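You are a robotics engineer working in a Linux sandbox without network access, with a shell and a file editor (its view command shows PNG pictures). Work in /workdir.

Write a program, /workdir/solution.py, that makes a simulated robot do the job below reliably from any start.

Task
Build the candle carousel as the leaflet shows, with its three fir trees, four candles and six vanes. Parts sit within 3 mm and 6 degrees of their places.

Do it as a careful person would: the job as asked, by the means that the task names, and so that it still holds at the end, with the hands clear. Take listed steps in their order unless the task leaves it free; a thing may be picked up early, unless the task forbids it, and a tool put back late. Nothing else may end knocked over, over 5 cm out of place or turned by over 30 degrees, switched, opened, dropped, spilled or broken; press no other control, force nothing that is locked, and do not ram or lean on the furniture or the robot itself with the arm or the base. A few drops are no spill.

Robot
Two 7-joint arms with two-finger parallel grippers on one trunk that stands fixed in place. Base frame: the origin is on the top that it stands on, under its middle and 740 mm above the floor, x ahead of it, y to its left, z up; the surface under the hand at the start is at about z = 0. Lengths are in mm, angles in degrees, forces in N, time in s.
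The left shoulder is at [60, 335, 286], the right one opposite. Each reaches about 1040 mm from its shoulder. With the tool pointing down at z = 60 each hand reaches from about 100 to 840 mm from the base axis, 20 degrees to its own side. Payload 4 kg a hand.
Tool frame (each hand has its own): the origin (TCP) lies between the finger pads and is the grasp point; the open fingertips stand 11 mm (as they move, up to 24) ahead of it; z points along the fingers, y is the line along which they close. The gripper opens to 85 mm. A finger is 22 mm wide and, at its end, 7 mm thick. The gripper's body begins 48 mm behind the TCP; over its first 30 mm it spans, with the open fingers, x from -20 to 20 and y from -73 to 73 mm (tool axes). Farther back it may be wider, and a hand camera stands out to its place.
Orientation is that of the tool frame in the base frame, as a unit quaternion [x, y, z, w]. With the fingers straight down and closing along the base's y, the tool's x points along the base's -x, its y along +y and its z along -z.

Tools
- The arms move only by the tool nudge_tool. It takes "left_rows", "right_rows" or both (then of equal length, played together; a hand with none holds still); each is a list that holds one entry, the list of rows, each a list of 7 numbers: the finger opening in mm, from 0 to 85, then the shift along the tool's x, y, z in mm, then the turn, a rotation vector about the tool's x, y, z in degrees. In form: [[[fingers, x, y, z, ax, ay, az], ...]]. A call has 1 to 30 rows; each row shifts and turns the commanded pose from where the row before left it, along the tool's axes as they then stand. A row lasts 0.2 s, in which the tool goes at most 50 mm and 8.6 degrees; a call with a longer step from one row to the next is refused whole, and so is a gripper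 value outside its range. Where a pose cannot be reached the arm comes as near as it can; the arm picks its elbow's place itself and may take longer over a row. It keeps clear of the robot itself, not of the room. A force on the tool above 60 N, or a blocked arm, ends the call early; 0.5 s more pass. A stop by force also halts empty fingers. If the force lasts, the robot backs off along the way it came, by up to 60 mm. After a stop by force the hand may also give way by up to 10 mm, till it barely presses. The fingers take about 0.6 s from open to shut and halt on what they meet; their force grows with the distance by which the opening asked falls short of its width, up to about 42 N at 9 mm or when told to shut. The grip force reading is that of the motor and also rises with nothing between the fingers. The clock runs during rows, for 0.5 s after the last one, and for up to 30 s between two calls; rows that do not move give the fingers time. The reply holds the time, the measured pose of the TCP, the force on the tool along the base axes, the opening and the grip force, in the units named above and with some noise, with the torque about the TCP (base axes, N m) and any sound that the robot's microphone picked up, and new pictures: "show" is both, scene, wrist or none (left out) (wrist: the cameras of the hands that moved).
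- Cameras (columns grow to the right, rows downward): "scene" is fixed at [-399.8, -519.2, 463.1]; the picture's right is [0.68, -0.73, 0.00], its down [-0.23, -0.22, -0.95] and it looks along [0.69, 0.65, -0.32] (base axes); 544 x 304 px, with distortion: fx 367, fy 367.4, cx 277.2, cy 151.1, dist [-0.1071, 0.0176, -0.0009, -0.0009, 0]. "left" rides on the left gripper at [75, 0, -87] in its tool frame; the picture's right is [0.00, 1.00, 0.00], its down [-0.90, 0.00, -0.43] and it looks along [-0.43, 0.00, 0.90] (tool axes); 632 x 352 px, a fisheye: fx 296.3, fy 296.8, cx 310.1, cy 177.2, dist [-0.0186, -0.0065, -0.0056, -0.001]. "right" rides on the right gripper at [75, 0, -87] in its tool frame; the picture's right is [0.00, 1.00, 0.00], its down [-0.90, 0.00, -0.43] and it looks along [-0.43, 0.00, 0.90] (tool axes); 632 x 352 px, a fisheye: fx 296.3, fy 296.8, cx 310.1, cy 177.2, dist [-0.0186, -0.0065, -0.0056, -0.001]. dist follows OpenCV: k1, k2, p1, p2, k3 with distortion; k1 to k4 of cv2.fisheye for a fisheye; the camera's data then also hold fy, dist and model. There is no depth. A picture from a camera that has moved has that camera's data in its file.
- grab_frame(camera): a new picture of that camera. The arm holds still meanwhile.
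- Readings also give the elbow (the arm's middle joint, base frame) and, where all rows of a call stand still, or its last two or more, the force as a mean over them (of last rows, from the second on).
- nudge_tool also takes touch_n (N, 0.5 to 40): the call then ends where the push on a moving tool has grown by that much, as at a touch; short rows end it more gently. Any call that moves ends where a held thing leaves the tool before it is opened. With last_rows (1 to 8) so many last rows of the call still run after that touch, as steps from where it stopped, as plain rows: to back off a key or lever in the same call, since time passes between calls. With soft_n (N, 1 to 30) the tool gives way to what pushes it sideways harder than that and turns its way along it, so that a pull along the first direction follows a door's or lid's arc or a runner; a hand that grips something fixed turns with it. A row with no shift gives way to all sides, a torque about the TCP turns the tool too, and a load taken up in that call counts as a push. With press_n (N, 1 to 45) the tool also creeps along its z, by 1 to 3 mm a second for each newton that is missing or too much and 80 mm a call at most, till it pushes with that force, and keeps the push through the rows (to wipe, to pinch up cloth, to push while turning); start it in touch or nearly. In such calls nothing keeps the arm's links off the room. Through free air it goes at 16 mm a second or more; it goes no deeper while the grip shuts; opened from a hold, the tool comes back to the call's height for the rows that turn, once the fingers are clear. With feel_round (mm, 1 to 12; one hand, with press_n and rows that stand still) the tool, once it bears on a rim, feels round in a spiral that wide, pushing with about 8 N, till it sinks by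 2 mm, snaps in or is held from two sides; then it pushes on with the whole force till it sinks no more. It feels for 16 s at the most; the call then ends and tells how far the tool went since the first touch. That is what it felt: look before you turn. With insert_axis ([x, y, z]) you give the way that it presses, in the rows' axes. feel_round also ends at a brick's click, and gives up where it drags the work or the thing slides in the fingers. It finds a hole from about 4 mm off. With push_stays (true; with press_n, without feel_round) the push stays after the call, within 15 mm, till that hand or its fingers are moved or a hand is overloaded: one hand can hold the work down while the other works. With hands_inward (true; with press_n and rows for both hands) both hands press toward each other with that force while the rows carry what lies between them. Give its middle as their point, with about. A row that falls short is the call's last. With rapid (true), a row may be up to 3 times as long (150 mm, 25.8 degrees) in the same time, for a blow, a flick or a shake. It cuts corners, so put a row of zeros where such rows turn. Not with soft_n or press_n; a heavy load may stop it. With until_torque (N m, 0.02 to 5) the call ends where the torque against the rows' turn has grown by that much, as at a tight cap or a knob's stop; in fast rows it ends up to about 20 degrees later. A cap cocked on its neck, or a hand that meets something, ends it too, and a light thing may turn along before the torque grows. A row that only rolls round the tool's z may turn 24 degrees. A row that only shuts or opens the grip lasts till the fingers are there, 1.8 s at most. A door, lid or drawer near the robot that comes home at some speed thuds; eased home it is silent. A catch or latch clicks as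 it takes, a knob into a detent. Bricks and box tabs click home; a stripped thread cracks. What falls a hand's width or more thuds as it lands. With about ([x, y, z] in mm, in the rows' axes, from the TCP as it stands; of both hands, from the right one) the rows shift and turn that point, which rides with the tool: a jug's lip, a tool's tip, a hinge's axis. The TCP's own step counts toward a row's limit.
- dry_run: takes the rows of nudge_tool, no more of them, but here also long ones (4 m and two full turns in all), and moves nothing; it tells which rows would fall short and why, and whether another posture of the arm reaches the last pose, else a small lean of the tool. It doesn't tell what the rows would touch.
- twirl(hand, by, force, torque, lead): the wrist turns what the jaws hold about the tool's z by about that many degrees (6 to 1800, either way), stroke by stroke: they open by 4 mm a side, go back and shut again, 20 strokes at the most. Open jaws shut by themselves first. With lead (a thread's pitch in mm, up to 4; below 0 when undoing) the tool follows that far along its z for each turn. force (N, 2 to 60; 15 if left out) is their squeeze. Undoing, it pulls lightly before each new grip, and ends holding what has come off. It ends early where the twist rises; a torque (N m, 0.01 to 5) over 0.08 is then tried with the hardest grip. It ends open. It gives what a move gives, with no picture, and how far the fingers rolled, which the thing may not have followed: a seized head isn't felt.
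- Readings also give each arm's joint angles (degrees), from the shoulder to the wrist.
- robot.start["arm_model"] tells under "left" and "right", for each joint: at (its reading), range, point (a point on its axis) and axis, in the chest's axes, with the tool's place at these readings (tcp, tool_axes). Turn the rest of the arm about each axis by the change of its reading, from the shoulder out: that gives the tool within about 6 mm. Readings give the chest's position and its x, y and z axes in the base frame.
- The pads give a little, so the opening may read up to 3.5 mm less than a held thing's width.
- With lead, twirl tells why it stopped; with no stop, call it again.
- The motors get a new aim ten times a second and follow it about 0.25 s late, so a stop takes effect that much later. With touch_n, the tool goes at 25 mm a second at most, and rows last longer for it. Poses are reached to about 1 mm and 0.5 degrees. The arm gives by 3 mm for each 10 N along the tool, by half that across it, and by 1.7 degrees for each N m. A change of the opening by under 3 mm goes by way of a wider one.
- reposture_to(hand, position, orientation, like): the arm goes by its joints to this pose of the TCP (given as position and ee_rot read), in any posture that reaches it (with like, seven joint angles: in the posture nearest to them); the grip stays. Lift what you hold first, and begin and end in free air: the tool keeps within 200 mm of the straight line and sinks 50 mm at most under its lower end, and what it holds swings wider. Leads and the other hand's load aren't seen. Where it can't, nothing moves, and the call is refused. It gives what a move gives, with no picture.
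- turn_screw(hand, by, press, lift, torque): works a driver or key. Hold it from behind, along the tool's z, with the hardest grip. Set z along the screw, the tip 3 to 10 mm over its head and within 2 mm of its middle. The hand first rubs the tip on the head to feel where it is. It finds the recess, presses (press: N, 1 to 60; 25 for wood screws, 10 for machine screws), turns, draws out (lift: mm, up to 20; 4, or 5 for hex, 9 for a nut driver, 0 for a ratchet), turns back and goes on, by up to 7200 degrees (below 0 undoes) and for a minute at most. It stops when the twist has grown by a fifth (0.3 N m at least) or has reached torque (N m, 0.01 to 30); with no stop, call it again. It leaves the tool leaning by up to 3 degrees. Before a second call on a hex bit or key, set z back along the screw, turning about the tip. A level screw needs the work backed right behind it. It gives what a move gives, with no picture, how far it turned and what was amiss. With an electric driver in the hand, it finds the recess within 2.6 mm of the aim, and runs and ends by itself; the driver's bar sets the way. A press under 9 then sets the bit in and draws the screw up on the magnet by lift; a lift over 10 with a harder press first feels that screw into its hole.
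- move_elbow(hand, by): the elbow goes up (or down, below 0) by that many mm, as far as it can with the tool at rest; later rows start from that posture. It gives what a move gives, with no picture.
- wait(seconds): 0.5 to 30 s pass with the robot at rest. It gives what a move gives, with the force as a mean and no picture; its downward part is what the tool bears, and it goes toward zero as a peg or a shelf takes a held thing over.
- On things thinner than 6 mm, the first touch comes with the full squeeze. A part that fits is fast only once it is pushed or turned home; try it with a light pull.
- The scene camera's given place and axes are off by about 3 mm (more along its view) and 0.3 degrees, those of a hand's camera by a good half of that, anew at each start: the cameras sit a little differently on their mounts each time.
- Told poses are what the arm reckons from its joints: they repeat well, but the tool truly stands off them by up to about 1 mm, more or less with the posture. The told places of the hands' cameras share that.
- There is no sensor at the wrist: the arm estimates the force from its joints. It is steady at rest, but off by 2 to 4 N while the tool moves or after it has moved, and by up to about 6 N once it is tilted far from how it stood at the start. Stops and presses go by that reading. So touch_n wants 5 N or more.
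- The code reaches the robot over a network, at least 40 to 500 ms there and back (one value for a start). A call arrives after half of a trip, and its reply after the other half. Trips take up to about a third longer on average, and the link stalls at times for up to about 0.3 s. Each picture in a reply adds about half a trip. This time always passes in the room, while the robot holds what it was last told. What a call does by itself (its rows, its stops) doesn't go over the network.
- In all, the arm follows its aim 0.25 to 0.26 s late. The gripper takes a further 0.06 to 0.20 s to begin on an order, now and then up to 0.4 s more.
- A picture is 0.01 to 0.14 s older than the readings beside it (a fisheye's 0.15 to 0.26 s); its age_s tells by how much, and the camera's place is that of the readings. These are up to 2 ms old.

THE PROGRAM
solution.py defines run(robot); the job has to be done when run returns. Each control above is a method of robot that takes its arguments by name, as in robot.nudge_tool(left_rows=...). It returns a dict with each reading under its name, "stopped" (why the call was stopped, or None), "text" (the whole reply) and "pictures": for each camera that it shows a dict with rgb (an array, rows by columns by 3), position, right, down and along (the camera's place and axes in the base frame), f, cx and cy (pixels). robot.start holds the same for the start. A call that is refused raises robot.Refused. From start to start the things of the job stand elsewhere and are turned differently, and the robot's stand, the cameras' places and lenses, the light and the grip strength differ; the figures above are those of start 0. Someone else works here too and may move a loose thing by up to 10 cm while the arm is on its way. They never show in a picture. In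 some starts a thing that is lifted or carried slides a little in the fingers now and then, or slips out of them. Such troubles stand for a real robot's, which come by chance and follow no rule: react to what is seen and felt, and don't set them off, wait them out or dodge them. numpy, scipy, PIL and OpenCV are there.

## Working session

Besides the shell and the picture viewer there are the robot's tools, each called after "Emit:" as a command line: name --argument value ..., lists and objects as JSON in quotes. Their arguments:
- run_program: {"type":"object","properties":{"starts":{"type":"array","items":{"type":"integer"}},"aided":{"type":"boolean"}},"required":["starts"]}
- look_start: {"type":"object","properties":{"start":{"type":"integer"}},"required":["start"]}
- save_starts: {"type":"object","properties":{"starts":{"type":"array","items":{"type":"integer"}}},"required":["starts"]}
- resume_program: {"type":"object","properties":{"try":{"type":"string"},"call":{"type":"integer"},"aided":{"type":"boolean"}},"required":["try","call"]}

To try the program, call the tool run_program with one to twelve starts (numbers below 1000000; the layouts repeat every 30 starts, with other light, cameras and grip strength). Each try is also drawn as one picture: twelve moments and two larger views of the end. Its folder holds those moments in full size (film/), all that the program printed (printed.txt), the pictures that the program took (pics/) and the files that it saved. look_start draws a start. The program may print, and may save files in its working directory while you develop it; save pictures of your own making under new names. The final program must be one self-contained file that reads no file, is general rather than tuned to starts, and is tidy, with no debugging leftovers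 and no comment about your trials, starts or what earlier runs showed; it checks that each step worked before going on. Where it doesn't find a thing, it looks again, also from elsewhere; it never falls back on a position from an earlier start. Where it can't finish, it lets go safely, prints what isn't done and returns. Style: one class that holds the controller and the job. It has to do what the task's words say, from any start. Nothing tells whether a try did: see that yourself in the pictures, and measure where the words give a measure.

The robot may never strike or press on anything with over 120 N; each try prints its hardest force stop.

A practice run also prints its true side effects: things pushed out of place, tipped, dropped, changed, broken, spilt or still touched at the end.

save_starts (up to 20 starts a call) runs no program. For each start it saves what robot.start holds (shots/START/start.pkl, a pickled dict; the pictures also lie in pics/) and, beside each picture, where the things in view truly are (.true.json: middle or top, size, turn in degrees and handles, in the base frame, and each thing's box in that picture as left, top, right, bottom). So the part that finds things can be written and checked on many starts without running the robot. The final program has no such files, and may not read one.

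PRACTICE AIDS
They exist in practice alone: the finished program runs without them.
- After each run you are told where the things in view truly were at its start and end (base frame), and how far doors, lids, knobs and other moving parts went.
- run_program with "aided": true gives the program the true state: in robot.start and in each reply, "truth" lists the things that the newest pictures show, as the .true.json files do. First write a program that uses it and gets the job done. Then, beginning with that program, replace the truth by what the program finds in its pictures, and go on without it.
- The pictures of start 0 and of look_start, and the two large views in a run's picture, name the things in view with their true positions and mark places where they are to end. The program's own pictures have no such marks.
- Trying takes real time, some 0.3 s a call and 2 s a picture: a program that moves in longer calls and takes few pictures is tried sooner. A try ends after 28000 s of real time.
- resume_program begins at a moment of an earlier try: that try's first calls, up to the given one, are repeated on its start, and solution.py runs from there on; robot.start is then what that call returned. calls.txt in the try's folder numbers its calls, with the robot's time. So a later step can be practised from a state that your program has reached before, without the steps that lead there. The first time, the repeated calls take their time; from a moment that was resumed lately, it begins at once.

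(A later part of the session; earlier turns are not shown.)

```bash
cd /workdir && wc -l src/*.py && cat src/i_job.py
```

```text
  205 src/a_geom.py
   62 src/b_parts.py
  117 src/c_vision.py
  100 src/d_view.py
  206 src/e_find.py
   73 src/f_room.py
  116 src/g_arm.py
   99 src/h_steps.py
  799 src/i_job.py
 1777 total
# ---------------------------------------------------------------- the job

MOST_ACTIONS, MOST_SECONDS, MOST_SETBACKS_IN_A_ROW = 220, 3600, 14


class Setback(Exception):
    """Something did not go as planned."""


class Carousel:
    """Controls the robot, keeps track of the things on the table and builds the carousel."""

    def __init__(self, robot):
        self.robot = robot
        self.reading = robot.start
        self.aim = {hand: self.tool(hand) for hand in SIDES}
        self.opening = dict.fromkeys(SIDES, 85)
        self.held = dict.fromkeys(SIDES)
        self.way_out = dict.fromkeys(SIDES)
        self.offsets = {hand: mount_offset(robot.start["pictures"][hand]) for hand in SIDES}
        self.things, self.lost = [], []
        self.attempt = None
        self.moves_with_part = self.setbacks = 0
        self.inspected = False
        self.set_walls(690, max(self.aim["left"][1, 3], shoulder("left")[1]) + 200)

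    # ------------------------------------------------------------ readings and plain moves

    def tool(self, hand):
        return frame(Rotation.from_quat(self.reading[f"{hand}_ee_rot"]).as_matrix(), self.reading[f"{hand}_position"])

    def joints(self, hand):
        return np.array(self.reading[f"{hand}_joint angles"], float)

    def gap(self, hand):
        return self.reading[f"{hand}_finger_gap"]

    def command(self, hand, goal, control, **arguments):
        """Calls one of the robot's controls and checks what came of it. Tells whether it ended at a touch."""
        self.reading = control(**arguments)
        stopped, tool = self.reading["stopped"] or "", self.tool(hand)
        touched = "as much as was asked" in stopped
        fell_short = not touched and (stopped or apart(tool, goal) > 8)
        if touched:
            way = unit(goal[:3, 3] - self.aim[hand][:3, 3])
            goal = shift(*way * (way @ (tool - goal)[:3, 3])) @ goal
        if apart(tool, goal) > 1.6:
            goal = frame(goal[:3, :3], tool[:3, 3])
        self.aim[hand] = tool if fell_short else goal
        for holder, held in self.held.items():
            if held:
                held.thing.pose = self.tool(holder) @ inverse(held.pose)
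            if held and (self.gap(holder) < 0.4 * held.width or holder == hand and "left the tool" in stopped):
                self.held[holder] = None
                self.lose(held.thing)
                raise Setback(f"the {held.thing.kind.name} left the {holder} hand")
        if fell_short:
            raise Setback(f"the {hand} hand did not get to its goal: {stopped}")
        return touched

    def follow(self, hand, poses, **options):
        """Takes the tool through the poses, one a row. Tells whether that ended at a touch."""
        for first in range(0, len(poses), 30):
            part = [self.aim[hand], *poses[first:first + 30]]
            rows = [[self.opening[hand], *carry(inverse(a), b[:3, 3]), *twist(a, b)] for a, b in zip(part, part[1:])]
            options[f"{hand}_rows"] = [np.array(rows, float).tolist()]
            if self.command(hand, part[-1], self.robot.nudge_tool, **options):
                return True
        return False

    def glide(self, hand, goal, stride=30, **options):
        """Moves the tool in a straight line, so many mm a row."""
        start = self.aim[hand]
        way, rotation = goal[:3, 3] - start[:3, 3], twist(start, goal)
        shares = np.linspace(0, 1, int(max(length(way) / stride, length(rotation) / 5)) + 2)[1:, None]
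        axes = start[:3, :3] @ Rotation.from_rotvec(shares * rotation, degrees=True).as_matrix()
        return self.follow(hand, list(map(frame, axes, start[:3, 3] + shares * way)), **options)

    def fingers(self, hand, opening):
        if opening != self.opening[hand]:
            self.opening[hand] = opening
            self.follow(hand, [self.aim[hand]] * 2)

    def narrow(self, hand, opening):
        self.fingers(hand, min(self.opening[hand], opening))

    def look(self, hand):
        self.follow(hand, [self.aim[hand]], show="wrist")
        other = OTHER_HAND[hand]
        balls = np.vstack([arm_balls(hand, self.joints(hand)), arm_balls(other, self.joints(other)),
                           carry_balls(self.tool(other), hand_balls(round(self.gap(other))))])
        picture = self.reading["pictures"][hand]
        return make_view(picture, self.tool(hand)[:3, 3], self.gap(hand), self.offsets[hand], balls)

    # ------------------------------------------------------------ keeping clear

    def set_walls(self, back, side):
        self.back, self.side = back, side
        self.fixtures = surroundings(back, side) + ROBOT_FEET

    def others(self, *things):
        return [thing for thing in self.things if all(thing is not other for other in things)]

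    def resting(self, skip=None):
        return self.others(skip, *(held.thing for held in self.held.values() if held))

    def clearances(self, balls, skip=None):
        """How far the balls are from each fixture and from each thing that is not in a hand."""
        gaps = [clearance(balls, solid) for solid in self.fixtures]
        for thing in self.resting(skip):
            model = thing.kind.model
            near = balls[length(balls[:, :3] - carry(thing.pose, model.middle)) < model.radius + balls[:, 3] + 60]
            near = carry_balls(inverse(thing.pose), near)
            gaps.append(min(clearance(near, solid) for solid in model.solids) if len(near) else 60)
        return np.array(gaps)

    def body(self, hand, joints):
        """Balls that cover the arm, the hand and its load at these joint angles."""
        tool, held = links(hand, joints)[1], self.held[hand]
        load = [carry_balls(tool @ inverse(held.pose), held.thing.kind.model.balls)] if held else []
        return np.vstack([arm_balls(hand, joints), carry_balls(tool, hand_balls(round(self.gap(hand)))), *load])

    def stance(self, hand, tool, gaps, way=np.zeros(3), rise=0, skip=None, margin=1.5):
        """How the arm can be at this pose with these finger gaps, and go out along the way with the last; or None."""
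        outside = shift(*way) @ tool
        for swing in (0, 30, -30):
            inner = posture(hand, tool, swing)
            outer = None if inner is None else posture(hand, outside, swing)
            if outer is None or np.abs(outer - inner).max() > 60:
                continue
            *staying, leaving = (carry_balls(tool, hand_balls(round(gap))) for gap in gaps)
            balls = np.vstack([*staying, swept(leaving, UP * rise), swept(leaving + (0, 0, rise, 0), way - UP * rise),
                               arm_balls(hand, inner), arm_balls(hand, outer)])
            room = np.append(self.clearances(balls, skip), gap_between(balls, parked_balls(OTHER_HAND[hand])) - 15)
            if room.min() > margin:
                crossing, backward = max(-SIDES[hand] * tool[1, 3], 0) / 150, max(inner[0] - 110, 0) / 15
                strain = np.exp(-min(joint_room(inner), joint_room(outer)) / 10) + abs(swing) / 30
                strain += max(crossing, crossing ** 2) + backward
                return Record(hand=hand, tool=tool, joints=inner, way=way, balls=balls,
                              outside=Record(tool=outside, joints=outer), cost=strain + 3 * np.exp(-room / 6).sum())
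        return None

    def effort(self, stance, thing=None):
        """The stance's cost, with that of getting there and of having failed on the thing in the like of it."""
        failed = sum(turned_by(other.tool, stance.tool) < 40 for other in (thing.failures if thing else []))
        journey = np.abs(stance.outside.joints - self.joints(stance.hand)).max()
        return stance.cost + journey / 200 + failed * (failed + 1)

    @staticmethod
    def exits(hand, stop):
        """The stop itself, and stops above it, behind it and in easier reach; folded, to pass the trunk."""
        inward = unit((shoulder(hand) - stop.tool[:3, 3]) * (1, 1, 0)) * (1 if stop.joints[3] < 132 else -0.5)
        tools = [shift(*UP * rise + aside) @ stop.tool for rise in (0, 50, 110, 190, 290)
                 for aside in (np.zeros(3), -70 * stop.tool[:3, 2], 100 * inward, 220 * inward)]
        postures = [posture(hand, tool, np.clip(stop.joints[2], -30, 30)) for tool in tools[1:]]
        if abs(stop.joints[2]) > 10:
            postures += [posture(hand, tool, 0) for tool in tools]
        if stop.joints[0] > 80:
            roll = np.clip(stop.joints[6], -90, 90)
            postures += [FOLDED + (bearing, 0, 0, 0, 0, 0, roll) for bearing in (stop.joints[0], 50)]
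        return [stop] + [Record(tool=links(hand, joints)[1], joints=joints)
                         for joints in postures if joints is not None]

    def route(self, hand, goal, margin=35):
        """The legs of the shortest way by the joints that keeps clear of everything; or None."""
        other = self.body(OTHER_HAND[hand], self.joints(OTHER_HAND[hand]))

        def room(first, second):
            balls = np.vstack([self.body(hand, joints) for joints in stages(first, second, 12)])
            return np.append(self.clearances(balls), gap_between(balls, other) / 2)

        start = Record(tool=self.aim[hand], joints=self.joints(hand))
        at_start, at_goal = room(start, start), room(goal, goal)
        if at_goal[-1] < 3 or at_goal[len(self.fixtures):].min() < -1 or at_goal.min() < -20:
            return None
        at_ends = np.minimum(np.minimum(at_start, at_goal), margin)
        needed = np.minimum(at_ends - 2, 0.6 * at_ends)
        return shortest_way(self.exits(hand, start) + self.exits(hand, goal)[::-1],
                            lambda *leg: (room(*leg) > needed).all())

    def swing(self, hand, start, stop):
        """Turns all joints evenly from one stop to the next, in stages so short that the arm makes no detour."""
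        for joints in stages(start, stop, 220)[1:]:
            tool = links(hand, joints)[1]
            try:
                self.command(hand, tool, partial(self.robot.reposture_to, hand=hand), position=tool[:3, 3].tolist(),
                             orientation=Rotation.from_matrix(tool[:3, :3]).as_quat().tolist(), like=joints.tolist())
            except self.robot.Refused:
                self.glide(hand, tool)

    def travel(self, hand, goal, detours=True):
        legs = self.route(hand, goal)
        for parked in (OTHER_HAND[hand], hand):
            if legs is None and detours:
                self.park(parked)
                legs = self.route(hand, goal)
        if legs is None and self.setbacks > 2:
            legs = self.route(hand, goal, margin=12)
        if legs is None:
            raise Setback(f"there is no free way for the {hand} hand")
        for leg in legs:
            self.swing(hand, *leg)

    def park(self, hand):
        tool = links(hand, PARKED)[1]
        if apart(self.aim[hand], tool) > 5:
            self.travel(hand, Record(tool=tool, joints=PARKED), detours=False)

    def approach(self, stance):
        """Goes to the outer end of the stance's way, with the other arm well out of it."""
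        other = OTHER_HAND[stance.hand]
        if gap_between(stance.balls, self.body(other, self.joints(other))) < 60:
            self.park(other)
        self.travel(stance.hand, stance.outside)

    def withdraw(self, hand):
        way, self.way_out[hand] = self.way_out[hand], None
        if way is not None:
            self.glide(hand, shift(*way) @ self.aim[hand], 20)

    # ------------------------------------------------------------ finding things

    def overlook(self, x, y, height=420):
        """A list with one view straight down from about this place; empty if no hand can get there."""
        place = shift(np.clip(x, 180, self.back - 230), min(y, self.side - 190), height)
        for hand, facing in product(sorted(SIDES, key=lambda hand: -y * SIDES[hand]), (90, 0, -90, 180)):
            stance = self.stance(hand, place @ turn("z", facing) @ DOWNWARD @ turn("y", 25), [85], margin=25)
            if stance and not self.held[hand]:
                self.park(OTHER_HAND[hand])
                self.travel(hand, stance)
                self.fingers(hand, 85)
                return [self.look(hand)]
        return []

    def look_around(self, pose):
        """Views of a place from four sides, as far as the walls allow."""
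        middle = np.clip(pose[:3, 3] - (0, 40, 0), (250, -np.inf, 0), (self.back - 300, self.side - 260, 0))
        views = [view for x, y, _ in middle + 110 * spokes(4)
                 for view in self.overlook(x, y, height=310) or self.overlook(x, y)]
        return views or self.look_along()

    def look_along(self):
        """Views of the whole table, from other places than those of the survey."""
        rows = np.arange(self.side - WORKPLACE, self.side - 60, 130)
        return [view for x, y in zip(cycle((270, 450)), rows) for view in self.overlook(x, y, height=380)]

    def survey(self):
        """Lifts the hands, goes along the table to find the walls, and then finds the things."""
        for hand in SIDES:
            self.glide(hand, shift(z=max(400 - self.aim[hand][2, 3], 0)) @ self.aim[hand])
        views, side, first = [], None, shoulder("left")[1]
        for y in np.arange(first, first + 800, 170):
            self.set_walls(self.back, max(self.side, y + 200))
            views += self.overlook(370, y)
            side = find_wall(views, 1, (first + 100, y + 420), (100, 690))
            if side:
                break
        self.set_walls(self.back, side or self.side)
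        if self.side - y > 280:
            views += self.overlook(370, self.side)
        for y in np.arange(first - 170, self.side - WORKPLACE - 90, -170):
            views += self.overlook(370, y)
        self.set_walls(find_wall(views, 0, (600, 900), (self.side - WORKPLACE, self.side)) or self.back, self.side)
        self.things = find_leaflet(views, self.back, self.side) + find_next_kit(views, self.back, self.side)
        for kind in KINDS:
            self.things += search(views, kind, kind.usual, self.table_places(), self.things, kind.count)
            for _ in range(kind.count - len(self.all_of(kind))):
                self.miss(kind)

    def table_places(self):
        return grid((-40, self.back - 12), (self.side - WORKPLACE - 110, self.side - 12), (0, 0), 3)

    def all_of(self, kind):
        return [thing for thing in self.things if thing.kind is kind]

    def seated(self):
        return [thing for step in STEPS for thing in self.all_of(step.kind) if thing.seat]

    def carried_by(self, thing):
        return [other for other in self.things if other.seat and other.seat.parent is thing]

    def move(self, thing, pose):
        """Notes a thing's new pose; what sits on it goes along."""
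        for other in self.carried_by(thing):
< truncated lines 295-517 >
...       self.approach(stance)
                self.lose(thing)
                self.way_out[hand], thing.failures = stance.way, []
                if not self.glide(hand, tool, 5, touch_n=9):
                    self.glide(hand, shift(*way) @ tool, 5, touch_n=9)
                return True
        return False

    def draw_out(self, hand, rack, before):
        """Rights the held vane, draws it slowly out of the rack, and puts it back if the rack comes up with it."""
        held, gripped = self.held[hand], self.aim[hand]
        vane = held.thing
        upright = shift(*carry(vane.pose, UP * 8)) @ turn("z", heading(vane.pose[:, 0])) @ shift(z=-8) @ held.pose
        rack.pose, rack.merit = settle_loose([before], VANE_RACK, rack.pose, self.others(rack))
        self.glide(hand, upright)
        for height in (22, 70):
            self.glide(hand, shift(z=height) @ upright, 4)
            _, merit = settle_loose([self.look(hand)], VANE_RACK, rack.pose, self.others(rack))
            if merit < 0.3 * rack.merit and rack.merit > LEAST_MERIT:
                self.glide(hand, gripped, 4, touch_n=9)
                self.let_go(hand)
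                self.lose(vane)
                raise Setback("the vane sticks in its rack")
        self.way_out[hand] = None

    def pick(self, step):
        """Goes to one of the step's loose parts, and picks it up if it still lies as noted."""
        loose = [thing for thing in self.all_of(step.kind) if not thing.seat]
        if not (loose and self.all_of(step.parent)):
            self.miss(step.parent if loose else step.kind)
            return
        halfway = shift(*self.all_of(step.parent)[0].pose[:2, 3] / 2)
        for thing in sorted(loose, key=lambda thing: (len(thing.failures) // 3, apart(thing.pose, halfway))):
            choice = self.choose_pick(step, thing)
            if choice:
                break
        if (not choice or len(thing.failures) % 4 == 3) and self.shove(thing):
            return
        if not choice:
            self.lose(thing)
            raise Setback(f"no hand can get at the {step.kind.name}")
        grip, stance = choice
        hand = stance.hand
        self.attempt, self.moves_with_part = (thing, stance), 0
        self.narrow(hand, grip.opening)
        self.approach(stance)
        self.fingers(hand, grip.opening)
        view = self.look(hand)
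        stances = self.pickings(step, thing, hand, grip) if self.locate(thing, [view]) else []
        exact = min(stances, key=lambda near: turned_by(near.tool, stance.tool), default=None)
        if exact and turned_by(exact.tool, stance.tool) < 12:
            self.take(hand, thing, grip, exact.tool, exact.way)
            for rack in self.all_of(VANE_RACK):
                if thing.kind is VANE and stands_in(thing, rack):
                    self.draw_out(hand, rack, view)
            self.withdraw(hand)

    def meeting_poses(self, model, left, right):
        """Poses for a part that has the two hands at these poses on it, each with a cost; the cheapest come first.

        It is best low over free table, with the hands leaning apart alike.
        """
        sideward = unit(right[:3, 2] - left[:3, 2])
        facing_each_other = left[:3, 2] @ right[:3, 2] < -0.99
        ahead = unit(np.cross(left[:3, 2] + right[:3, 2] - 0.1 * left[:3, 0] * facing_each_other, sideward))
        level = inverse(frame(np.array([ahead, sideward, np.cross(ahead, sideward)]).T, model.middle))
        places, turns = [], []
        for spot in grid((200, 480), (-300, 420), (0, 0), 70):
            crowding = np.exp(-np.maximum(self.clearances(as_balls([spot], 60))[1:], -20) / 25).sum()
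            places += [(crowding + height / 80, shift(*spot + UP * height)) for height in (90, 150, 230, 340)]
        for yaw, lean, roll in product((0, 35, -35), (0, 30, -30), (0, 40, -40, 90, -90, 180)):
            awkwardness = (abs(yaw) + 2 * abs(lean) + min(2 * abs(roll), 120)) / 90
            turns.append((awkwardness, turn("z", yaw) @ turn("x", lean) @ turn("y", roll) @ level))
        poses = [(first + second, place @ rotation) for (first, place), (second, rotation) in product(places, turns)]
        return sorted(poses, key=lambda pair: pair[0])

    def meeting(self, giver, grip, pose):
        """Stances for both hands in which the taker gets this grip, at this pose on the part; or None."""
        held, taker = self.held[giver], OTHER_HAND[giver]
        model, best, least = held.thing.kind.model, None, np.inf
        for cost, part in self.meeting_poses(model, **{giver: held.pose, taker: pose}):
            if cost + 0.3 > least:
                break
            tools = {giver: part @ held.pose, taker: part @ pose}
            if any(posture(hand, tool, 0) is None for hand, tool in tools.items()):
                continue
            giving = self.stance(giver, tools[giver], [held.width + 16], -60 * tools[giver][:3, 2], margin=15)
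            taking = giving and self.stance(taker, tools[taker], [grip.opening], -60 * tools[taker][:3, 2], margin=15)
            if not taking:
                continue
            cost += self.effort(giving, held.thing) + self.effort(taking)
            if (cost < least and gap_between(giving.balls, taking.balls) > 1
                    and gap_between(arm_balls(giver, giving.joints), arm_balls(taker, taking.joints)) > 30
                    and self.clearances(carry_balls(part, model.balls)).min() > 20):
                best, least = (giving, taking), cost
        return best

    def hand_over(self, step, giver):
        """Passes the part to the other hand, in the grip that brings it nearest to its seat, unless it slides first.

        Tells whether there is a way to do that.
        """
        held, taker = self.held[giver], OTHER_HAND[giver]
        in_the_way = np.vstack([carry_balls(held.pose, hand_balls(round(held.width + play))) for play in (0, 16)])
        options = []
        for grip in (grip for grip in step.grips if is_upright(grip.skew)):
            fingers = np.vstack([hand_balls(grip.width), swept(hand_balls(grip.opening), -60 * UP)])
            poses = [turn("z", angle) @ grip.pose for angle in step.spins]
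            gaps = [gap_between(in_the_way, carry_balls(pose, fingers)) for pose in poses]
            to_come = self.outlook(step, taker, grip) if max(gaps) > 3 else np.inf
            options += [(to_come + grip.cost + 20 / gap, grip, pose) for gap, pose in zip(gaps, poses) if gap > 3]
        for _, grip, pose in sorted(options, key=lambda option: option[0])[:8]:
            stances = self.meeting(giver, grip, pose)
            if stances:
                break
        else:
            return False
        giving, taking = stances
        self.attempt = held.thing, giving
        self.travel(giver, giving)
        self.narrow(taker, grip.opening)
        self.travel(taker, taking.outside, detours=False)
        self.fingers(taker, grip.opening)
        if self.measure_grip(giver, self.look(giver)) > 12:
            return True
        seen, _ = fit([self.look(taker)], step.kind.model, held.thing.pose, (2, 2, 2, 1, 1, 1), reaches=(10, 6, 4, 2))
        self.take(taker, held.thing, grip, seen @ pose, taking.way)
        self.held[taker].pose, self.way_out[taker], self.way_out[giver] = pose, None, giving.way
        self.let_go(giver, 16)
        self.withdraw(giver)
        return True

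    def free_spots(self, radius, near):
        spots = [spot for spot in grid((150, 510), (-330, self.side), (0, 0), 30)
                 if self.clearances(as_balls([spot], radius))[1:].min() > 25]
        return sorted(spots, key=lambda spot: length(spot - near))

    def put_on_table(self, stance):
        hand, held = stance.hand, self.held[stance.hand]
        pose = stance.tool @ inverse(held.pose)
        self.approach(stance)
        self.way_out[hand] = stance.way
        self.glide(hand, shift(z=15) @ stance.tool)
        self.glide(hand, shift(z=-6) @ stance.tool, 2, touch_n=6)
        self.let_go(hand, 16)
        held.thing.pose = pose
        self.withdraw(hand)

    def set_down(self, step, hand):
        """Stands the held part on a free spot from which a hand can put it in; tells whether there is one."""
        held = self.held[hand]
        takers = [(other, grip) for grip in step.grips[:3] for other in SIDES if self.placings(step, other, grip)]
        for spot in self.free_spots(step.kind.model.radius, self.all_of(BASE)[0].pose[:3, 3] * (1, 0.5, 0)):
            standing = new_thing(step.kind, shift(*spot), 1)
            stances = [self.stance(hand, spin(standing.pose, angle) @ held.pose, (held.width, held.width + 16),
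                                   UP * step.lift) for angle in step.spins]
            if any(stances) and any(self.pickings(step, standing, other, grip) for other, grip in takers):
                self.put_on_table(min(filter(None, stances), key=self.effort))
                return True
        return False

    def lay_down(self, hand):
        """Lowers the held part onto a free spot as it hangs in the fingers, and lets go of it."""
        held = self.held[hand]
        model = held.thing.kind.model
        height = max(carry(inverse(held.pose), model.cloud)[:, 2].max(), 28)
        spots = [spot for more in (50, 0, -20) for spot in self.free_spots(model.radius + more, self.aim[hand][:3, 3])]
        for spot in spots:
            stances = [self.stance(hand, shift(*spot + UP * height) @ turn("z", angle) @ DOWNWARD,
                                   (held.width, held.width + 16), UP * 60) for angle in range(0, 360, 45)]
            if any(stances):
                self.put_on_table(min(filter(None, stances), key=self.effort))
                self.lose(held.thing)
                return
        raise Setback(f"there is no free spot for the {held.thing.kind.name}")

    def let_down(self, hand):
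        """Lowers the held part straight down until it rests on something, and lets go of it."""
        start = self.aim[hand]
        self.glide(hand, shift(z=-start[2, 3]) @ start, 5, touch_n=6)
        self.way_out[hand] = (start - self.aim[hand])[:3, 3]
        self.let_go(hand, 16)
        self.withdraw(hand)

    def lower_into(self, hand, goal, depth):
        """Lowers the held part by touch, trying around the aim while it lands on the rim."""
        def height():
            return self.tool(hand)[2, 3] - goal[2, 3]

        along, aside = np.cross(goal[:3, 1], UP), goal[:3, 1]
        offsets = sorted(product(np.arange(-3, 4) * 0.95, repeat=2), key=lambda pair: np.hypot(pair[0], 1.3 * pair[1]))
        above = depth + 9
        for x, y in offsets[:25]:
            aim = shift(*x * along + y * aside) @ goal
            self.glide(hand, shift(z=above) @ aim, 15)
            touched = self.glide(hand, shift(z=depth - 7) @ aim, 1.5, touch_n=7)
            if height() < depth - 4:
                break
            above = height() + 4
            self.glide(hand, shift(z=4) @ self.aim[hand])
        else:
            raise Setback(f"the {self.held[hand].thing.kind.name} does not go in")
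        for force in (9, 12, 16):
            if not touched or height() > 2.5:
                self.glide(hand, shift(z=-5 - height()) @ self.aim[hand], 5 if depth > 30 else 2.5, touch_n=force)
                touched = True

    def put_in(self, step, stance):
        hand, seat = stance.hand, stance.seat
        held, parent = self.held[hand], seat.parent
        self.attempt = held.thing, stance
        self.approach(stance)
        view = self.look(hand)
        slid = self.measure_grip(hand, view) > 8
        if not self.locate(parent, [view], turns=len(step.seats) > 1) or slid:
            return
        mouth = piece(parent.kind.model, carry(seat.pose, UP * step.depth), np.clip(step.depth, 16, 60))
        others = solids_of(self.others(parent))
        seen, _ = fit([view], mouth, parent.pose, (1, 1, 0.2, 0, 0, 0), others, reaches=(3, 2, 2))
        pose = spin(seen @ seat.pose, stance.angle)
        self.way_out[hand] = UP * (step.depth + 30)
        self.lower_into(hand, pose @ held.pose, step.depth)
        self.let_go(hand)
        held.thing.pose, held.thing.seat = pose, seat
        self.glide(hand, shift(z=30) @ self.aim[hand], 15)
        self.check(held.thing, [self.look(hand)])
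        self.withdraw(hand)
        self.setbacks = 0

    def bring(self, hand):
        """Takes the part in this hand one move nearer to its seat, or lays it down to begin anew."""
        held = self.held[hand]
        step = next(step for step in STEPS if step.kind is held.thing.kind)
        self.moves_with_part += 1
        self.measure_grip(hand, self.look(hand))
        stances = self.placings(step, hand, held)
        loose = held.slid > (25 if step.kind is VANE else 60) or held.thing.merit < 0.3
        if loose or self.moves_with_part > 7 or not self.free_seats(step):
            self.lay_down(hand)
        elif stances:
            self.put_in(step, min(stances, key=lambda stance: self.effort(stance, held.thing)))
        elif not (held.places and step.kind is not VANE and self.set_down(step, hand) or self.hand_over(step, hand)):
            self.lay_down(hand)

    def still_out(self, step):
        return step.kind.count - sum(bool(thing.seat) for thing in self.all_of(step.kind))

    def advance(self):
        """Does whatever comes next."""
        for hand in SIDES:
            self.withdraw(hand)
        holders = [hand for hand in SIDES if self.held[hand]]
        steps = [step for step in STEPS if self.still_out(step)]
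        if not self.things:
            self.survey()
        elif self.lost:
            self.seek()
        elif holders:
            self.bring(holders[0])
        elif steps:
            self.pick(steps[0])
        else:
            self.inspect()

    def try_to(self, action, *arguments):
        self.attempt = None
        try:
            action(*arguments)
        except (Setback, self.robot.Refused, ValueError) as setback:
            print(f"Setback: {setback}")
            self.setbacks += 1
            if self.attempt:
                thing, stance = self.attempt
                thing.failures.append(stance)

    def build(self):
        for _ in range(MOST_ACTIONS):
            if self.inspected or self.setbacks > MOST_SETBACKS_IN_A_ROW or self.reading["clock"] > MOST_SECONDS:
                break
            self.try_to(self.advance)
        for hand in SIDES:
            self.try_to(self.withdraw, hand)
        for hand, action in product(SIDES, (self.lay_down, self.let_down)):
            if self.held[hand]:
                self.try_to(action, hand)
        for hand in (*SIDES, *SIDES):
            self.try_to(self.park, hand)
        left_out = [f"{self.still_out(step)} x {step.kind.name}" for step in STEPS if self.still_out(step)]
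        print("Not done: " + ", ".join(left_out) + " not in place." if left_out else "The carousel is built.")


def run(robot):
    Carousel(robot).build()
```

```bash
cd /workdir && sed -n 290,520p src/i_job.py
```

```text
        self.things = self.others(thing)
        self.lost.append(thing)
        for other in self.carried_by(thing):
            self.lose(other)

    def miss(self, kind):
        self.lose(new_thing(kind, shift(*self.table_places().mean(0)), 0))

    def locate(self, thing, views, turns=True):
        """Finds a thing again, at or near its noted place. Tells whether it has all but kept that place."""
        kind, others, noted = thing.kind, self.others(thing), thing.pose
        if thing.seat or self.carried_by(thing):
            pose, thing.merit = settle_seated(views, kind, noted, solids_of(others), turns, self.carried_by(thing))
        else:
            pose, thing.merit = settle_loose(views, kind, noted, others)
            if thing.merit < FAIR_MERIT:
                places = self.table_places()
                places = places[length((places - carry(noted, kind.model.middle))[:, :2]) < 140]
                for found in search(views, kind, [noted], places, others, 1):
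                    if found.merit > thing.merit + 0.05:
                        pose, thing.merit = found.pose, found.merit
        if thing.merit < LEAST_MERIT:
            self.lose(thing)
            raise Setback(f"the {kind.name} is not where it should be")
        self.move(thing, pose)
        return apart(pose, noted) < 10 and turned_by(pose, noted) < 8

    def check(self, thing, views):
        """Makes sure that a part sits all the way down in its seat, and that the base is still under the first."""
        parent = thing.seat.parent
        if thing.kind is TURNTABLE:
            _, merit = settle_seated(views, BASE, parent.pose, solids_of(self.others(parent)), turns=False)
            if merit < FAIR_MERIT:
                self.lose(parent)
                raise Setback("the base is not under the turntable")
        self.locate(thing, views)
        if thing.pose[2, 3] > (parent.pose @ thing.seat.pose)[2, 3] + 3:
            thing.seat = None
            raise Setback(f"the {thing.kind.name} is not all the way down")

    def matches(self, thing, views):
        """For each of the thing's inner points that should be in sight: whether the view has its colour there."""
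        return colours_shown(views, thing.kind, thing.pose, solids_of(self.others(thing))) == thing.kind.colour

    def review(self, things, views):
        """Finds those of the things again that should be well in sight. A part that leans is no longer in its seat."""
        for thing in things:
            if len(self.matches(thing, views)) < 35 or any(thing is lost for lost in self.lost):
                continue
            riders = np.concatenate([[True], *(self.matches(rider, views) for rider in self.carried_by(thing))])
            with suppress(Setback):
                self.locate(thing, views, turns=riders.mean() < 0.5)
                if thing.seat and thing.merit < 0.6:
                    thing.pose = with_lean(views, thing.kind, thing.pose, solids_of(self.others(thing)))
                    thing.seat = thing.seat if is_upright(thing.pose) else None

    def in_a_seat(self, kind, views):
        """The parts of this kind that the views show in seats that were taken to be free."""
        found = []
        for seat in [seat for step in STEPS if step.kind is kind for seat in self.free_seats(step)]:
            pose, merit = settle_seated(views, kind, seat.parent.pose @ seat.pose, solids_of(self.things))
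            if merit > FAIR_MERIT and apart(pose, seat.parent.pose @ seat.pose) < 4:
                found.append(new_thing(kind, pose, merit, seat))
        return found

    def seek(self):
        """Looks for a lost thing around the place where it was last, and then all over the table."""
        lost = self.lost[0]
        views = self.look_around(lost.pose)
        near = [thing for thing in self.resting() if length((thing.pose - lost.pose)[:2, 3]) < 170]
        self.review([thing for thing in near if not thing.seat and thing.kind in KINDS], views)
        found = self.in_a_seat(lost.kind, views)
        found += search_fallen(views, lost.kind, self.table_places(), self.things + found)
        if not any(thing.merit > FAIR_MERIT for thing in found):
            found += search_fallen(self.look_along(), lost.kind, self.table_places(), self.things)
        del self.lost[0]
        if not found:
            raise Setback(f"the {lost.kind.name} is not to be seen")
        self.things.append(max(found, key=lambda thing: thing.merit * (1.4 if thing.seat else 1)))
        self.things[-1].failures = lost.failures
        if any(thing.kind is BASE for thing in near):
            self.review(self.seated(), views)

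    def inspect(self):
        """Checks each part of the finished carousel."""
        self.review(self.seated(), self.look_around(self.all_of(BASE)[0].pose))
        self.inspected = not self.lost

    def measure_grip(self, hand, view):
        """Finds out how the held part sits in the fingers, and tells by how much it has turned in them.

        The farther it seems to have slid, the better the evidence has to be.
        """
        held = self.held[hand]
        kind, pads, spot = held.thing.kind, view.tool @ shift(z=15), held.pose @ shift(z=15)
        free = unexplained(view, self.others(held.thing))

        def refit(slide, slack=(3, 0.7, 3, 1, 5, 1), reaches=(14, 10, 6, 4, 2, 2)):
            return fit([view], kind.model, pads @ slide @ inverse(spot), slack, axes=pads[:3, :3], reaches=reaches)

        def evidence(result):
            doubt = 0.08 + turned_by(result[0] @ spot, pads) / 125 + apart(result[0] @ spot, pads) / 100
            return result[1] + likeness([view], [free], kind, result[0]) / 2 - doubt * (result is not unmoved)

        unmoved, slides = refit(np.eye(4), (0.7, 0.5, 0.7, 0.5, 1, 1), (3, 2, 2)), [np.eye(4)]
        if unmoved[1] < 0.7:
            slides = [shift(z=out) @ turn("y", angle) for out, angle in product((0, 7), range(-36, 37, 12))]
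            slides += [shift(6), shift(-6), shift(z=-6)]
        fits = [slid for slid in map(refit, slides) if between_pads(view.tool, kind.model, slid[0])]
        pose, support = max([unmoved, *fits], key=evidence)
        angle = turned_by(pose @ spot, pads)
        held.thing.pose, held.thing.merit, held.pose = pose, support, inverse(pose) @ view.tool
        held.slid += angle * (angle > 10)
        return angle

    # ------------------------------------------------------------ choosing grips

    def free_seats(self, step):
        taken = [thing.seat for thing in self.all_of(step.kind) if thing.seat]
        parents = [parent for parent in self.all_of(step.parent) if parent.seat or parent.kind is BASE]
        return [Record(parent=parent, pose=pose) for parent, pose in product(parents, step.seats)
                if not any(seat.parent is parent and seat.pose is pose for seat in taken)]

    def placings(self, step, hand, grip):
        """The stances in which the hand can put the part into a free seat with this grip."""
        if not grip.places:
            return []
        stances, way = [], aiming_way(step, grip)
        for seat, angle in product(self.free_seats(step), step.spins):
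            pose = spin(seat.parent.pose @ seat.pose, angle)
            stance = self.stance(hand, shift(z=1.5) @ pose @ grip.pose, (grip.width, grip.width + 10),
                                 pose[:3, :3] @ way, step.depth, margin=0.5)
            if stance:
                stances.append(Record(seat=seat, angle=angle, **vars(stance)))
        return stances

    def outlook(self, step, hand, grip):
        """A cost for what remains to be done once the hand has the part in this grip."""
        return min([stance.cost for stance in self.placings(step, hand, grip)], default=12 if grip.places else 18)

    def pickings(self, step, thing, hand, grip):
        """The stances in which the hand can take the resting part with this grip, a little higher where need be."""
        stances, askew = [], not is_upright(grip.skew)
        if askew and is_upright(thing.pose):
            return stances
        for angle in step.spins if is_upright(thing.pose) or thing.kind is VANE else range(0, 360, 10):
            tool = spin(thing.pose, angle) @ grip.skew @ grip.pose
            if tool[2, 2] > -0.35:
                continue
            tips = np.vstack([carry_balls(tool, hand_balls(gap)) for gap in (grip.width, grip.opening)])
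            for rise in np.arange(max(floor_of(thing) + 2 - lowest(tips), 0), 6, 2)[:2]:
                stance = self.stance(hand, shift(z=rise) @ tool, (grip.width, grip.opening), UP * step.lift, skip=thing)
                if stance:
                    stance.cost += 2 * max(rise - 2.5, 0)
                    stance.tool = shift(z=max(rise - 2 * askew, 0)) @ tool
                    stances.append(stance)
                    break
        return stances

    def choose_pick(self, step, thing):
        best, least = None, np.inf
        for grip, hand in product(sorted(step.grips, key=lambda grip: grip.cost), SIDES):
            stances = self.pickings(step, thing, hand, grip) if grip.cost < least else []
            to_come = self.outlook(step, hand, grip) if stances else np.inf
            for stance in stances:
                lean = between(stance.tool[:3, 2], -UP) / 40
                cost = grip.cost + lean + self.effort(stance, thing) + to_come
                if cost < least:
                    best, least = (grip, stance), cost
        return best

    # ------------------------------------------------------------ handling parts

    def take(self, hand, thing, grip, tool, way):
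        """Comes in against the way, shuts the fingers and checks that they have the part."""
        self.glide(hand, shift(*way) @ tool)
        self.way_out[hand] = way
        if not self.glide(hand, tool, 5, touch_n=9) or apart(self.tool(hand), tool) < 3:
            self.fingers(hand, 0)
            if 0.5 * grip.width < self.gap(hand) < grip.opening - 4:
                self.held[hand] = Record(thing=thing, pose=inverse(thing.pose @ grip.skew) @ tool,
                                         width=self.gap(hand), places=grip.places, slid=0)
                return
            self.fingers(hand, grip.opening)
        if not self.held[OTHER_HAND[hand]]:
            self.lose(thing)
        raise Setback(f"the {hand} hand did not get hold of the {thing.kind.name}")

    def let_go(self, hand, play=10):
        held, self.held[hand] = self.held[hand], None
        self.fingers(hand, min(held.width + play, 85))

    def ways_into_the_open(self, thing):
        """The free ways along which a part in a tight spot can slide, those that give it most room first."""
        balls = carry_balls(thing.pose, thing.kind.model.balls) + (0, 0, 5, 0)

        def room(moved):
            return np.append(self.clearances(moved, thing)[1:], ((moved[:, 0].min() + 80) / 3, 45))

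        needed = np.minimum(room(balls), 0) - 3
        ways = [way * reach for way, reach in product(spokes(36), (40, 80, 130))
                if (room(swept(balls, way * reach)) > needed).all()]
        ways.sort(key=lambda way: length(way) / 10 - room(balls + (*way, 0)).min())
        return ways[:30] if room(balls).min() < 35 else []

    def shove(self, thing):
        """Pushes a part that lies in a tight spot out into the open with shut fingers; tells whether it could."""
        cloud = carry(thing.pose, thing.kind.model.cloud)
        for way, tilt, hand, facing in product(self.ways_into_the_open(thing), TILTS, SIDES, range(0, 360, 90)):
            behind = cloud[(cloud @ way).argmin()] - 20 * unit(way)
            tool = shift(*behind) @ turn("z", heading(way) + facing) @ DOWNWARD @ turn("y", tilt) @ shift(z=-20)
            tool = shift(z=floor_of(thing) + 2.5 - lowest(carry_balls(tool, hand_balls(0)))) @ tool
            stance = self.stance(hand, tool, [0], UP * 60)
            if (stance and self.stance(hand, tool, [0], way, skip=thing)
                    and self.stance(hand, shift(*way) @ tool, [0], UP * 60, skip=thing)):
                self.attempt = thing, stance
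                self.fingers(hand, 0)
                self.approach(stance)
                self.lose(thing)
                self.way_out[hand], thing.failures = stance.way, []
                if not self.glide(hand, tool, 5, touch_n=9):
                    self.glide(hand, shift(*way) @ tool, 5, touch_n=9)
                return True
        return False

    def draw_out(self, hand, rack, before):
        """Rights the held vane, draws it slowly out of the rack, and puts it back if the rack comes up with it."""
        held, gripped = self.held[hand], self.aim[hand]
        vane = held.thing
        upright = shift(*carry(vane.pose, UP * 8)) @ turn("z", heading(vane.pose[:, 0])) @ shift(z=-8) @ held.pose
        rack.pose, rack.merit = settle_loose([before], VANE_RACK, rack.pose, self.others(rack))
```

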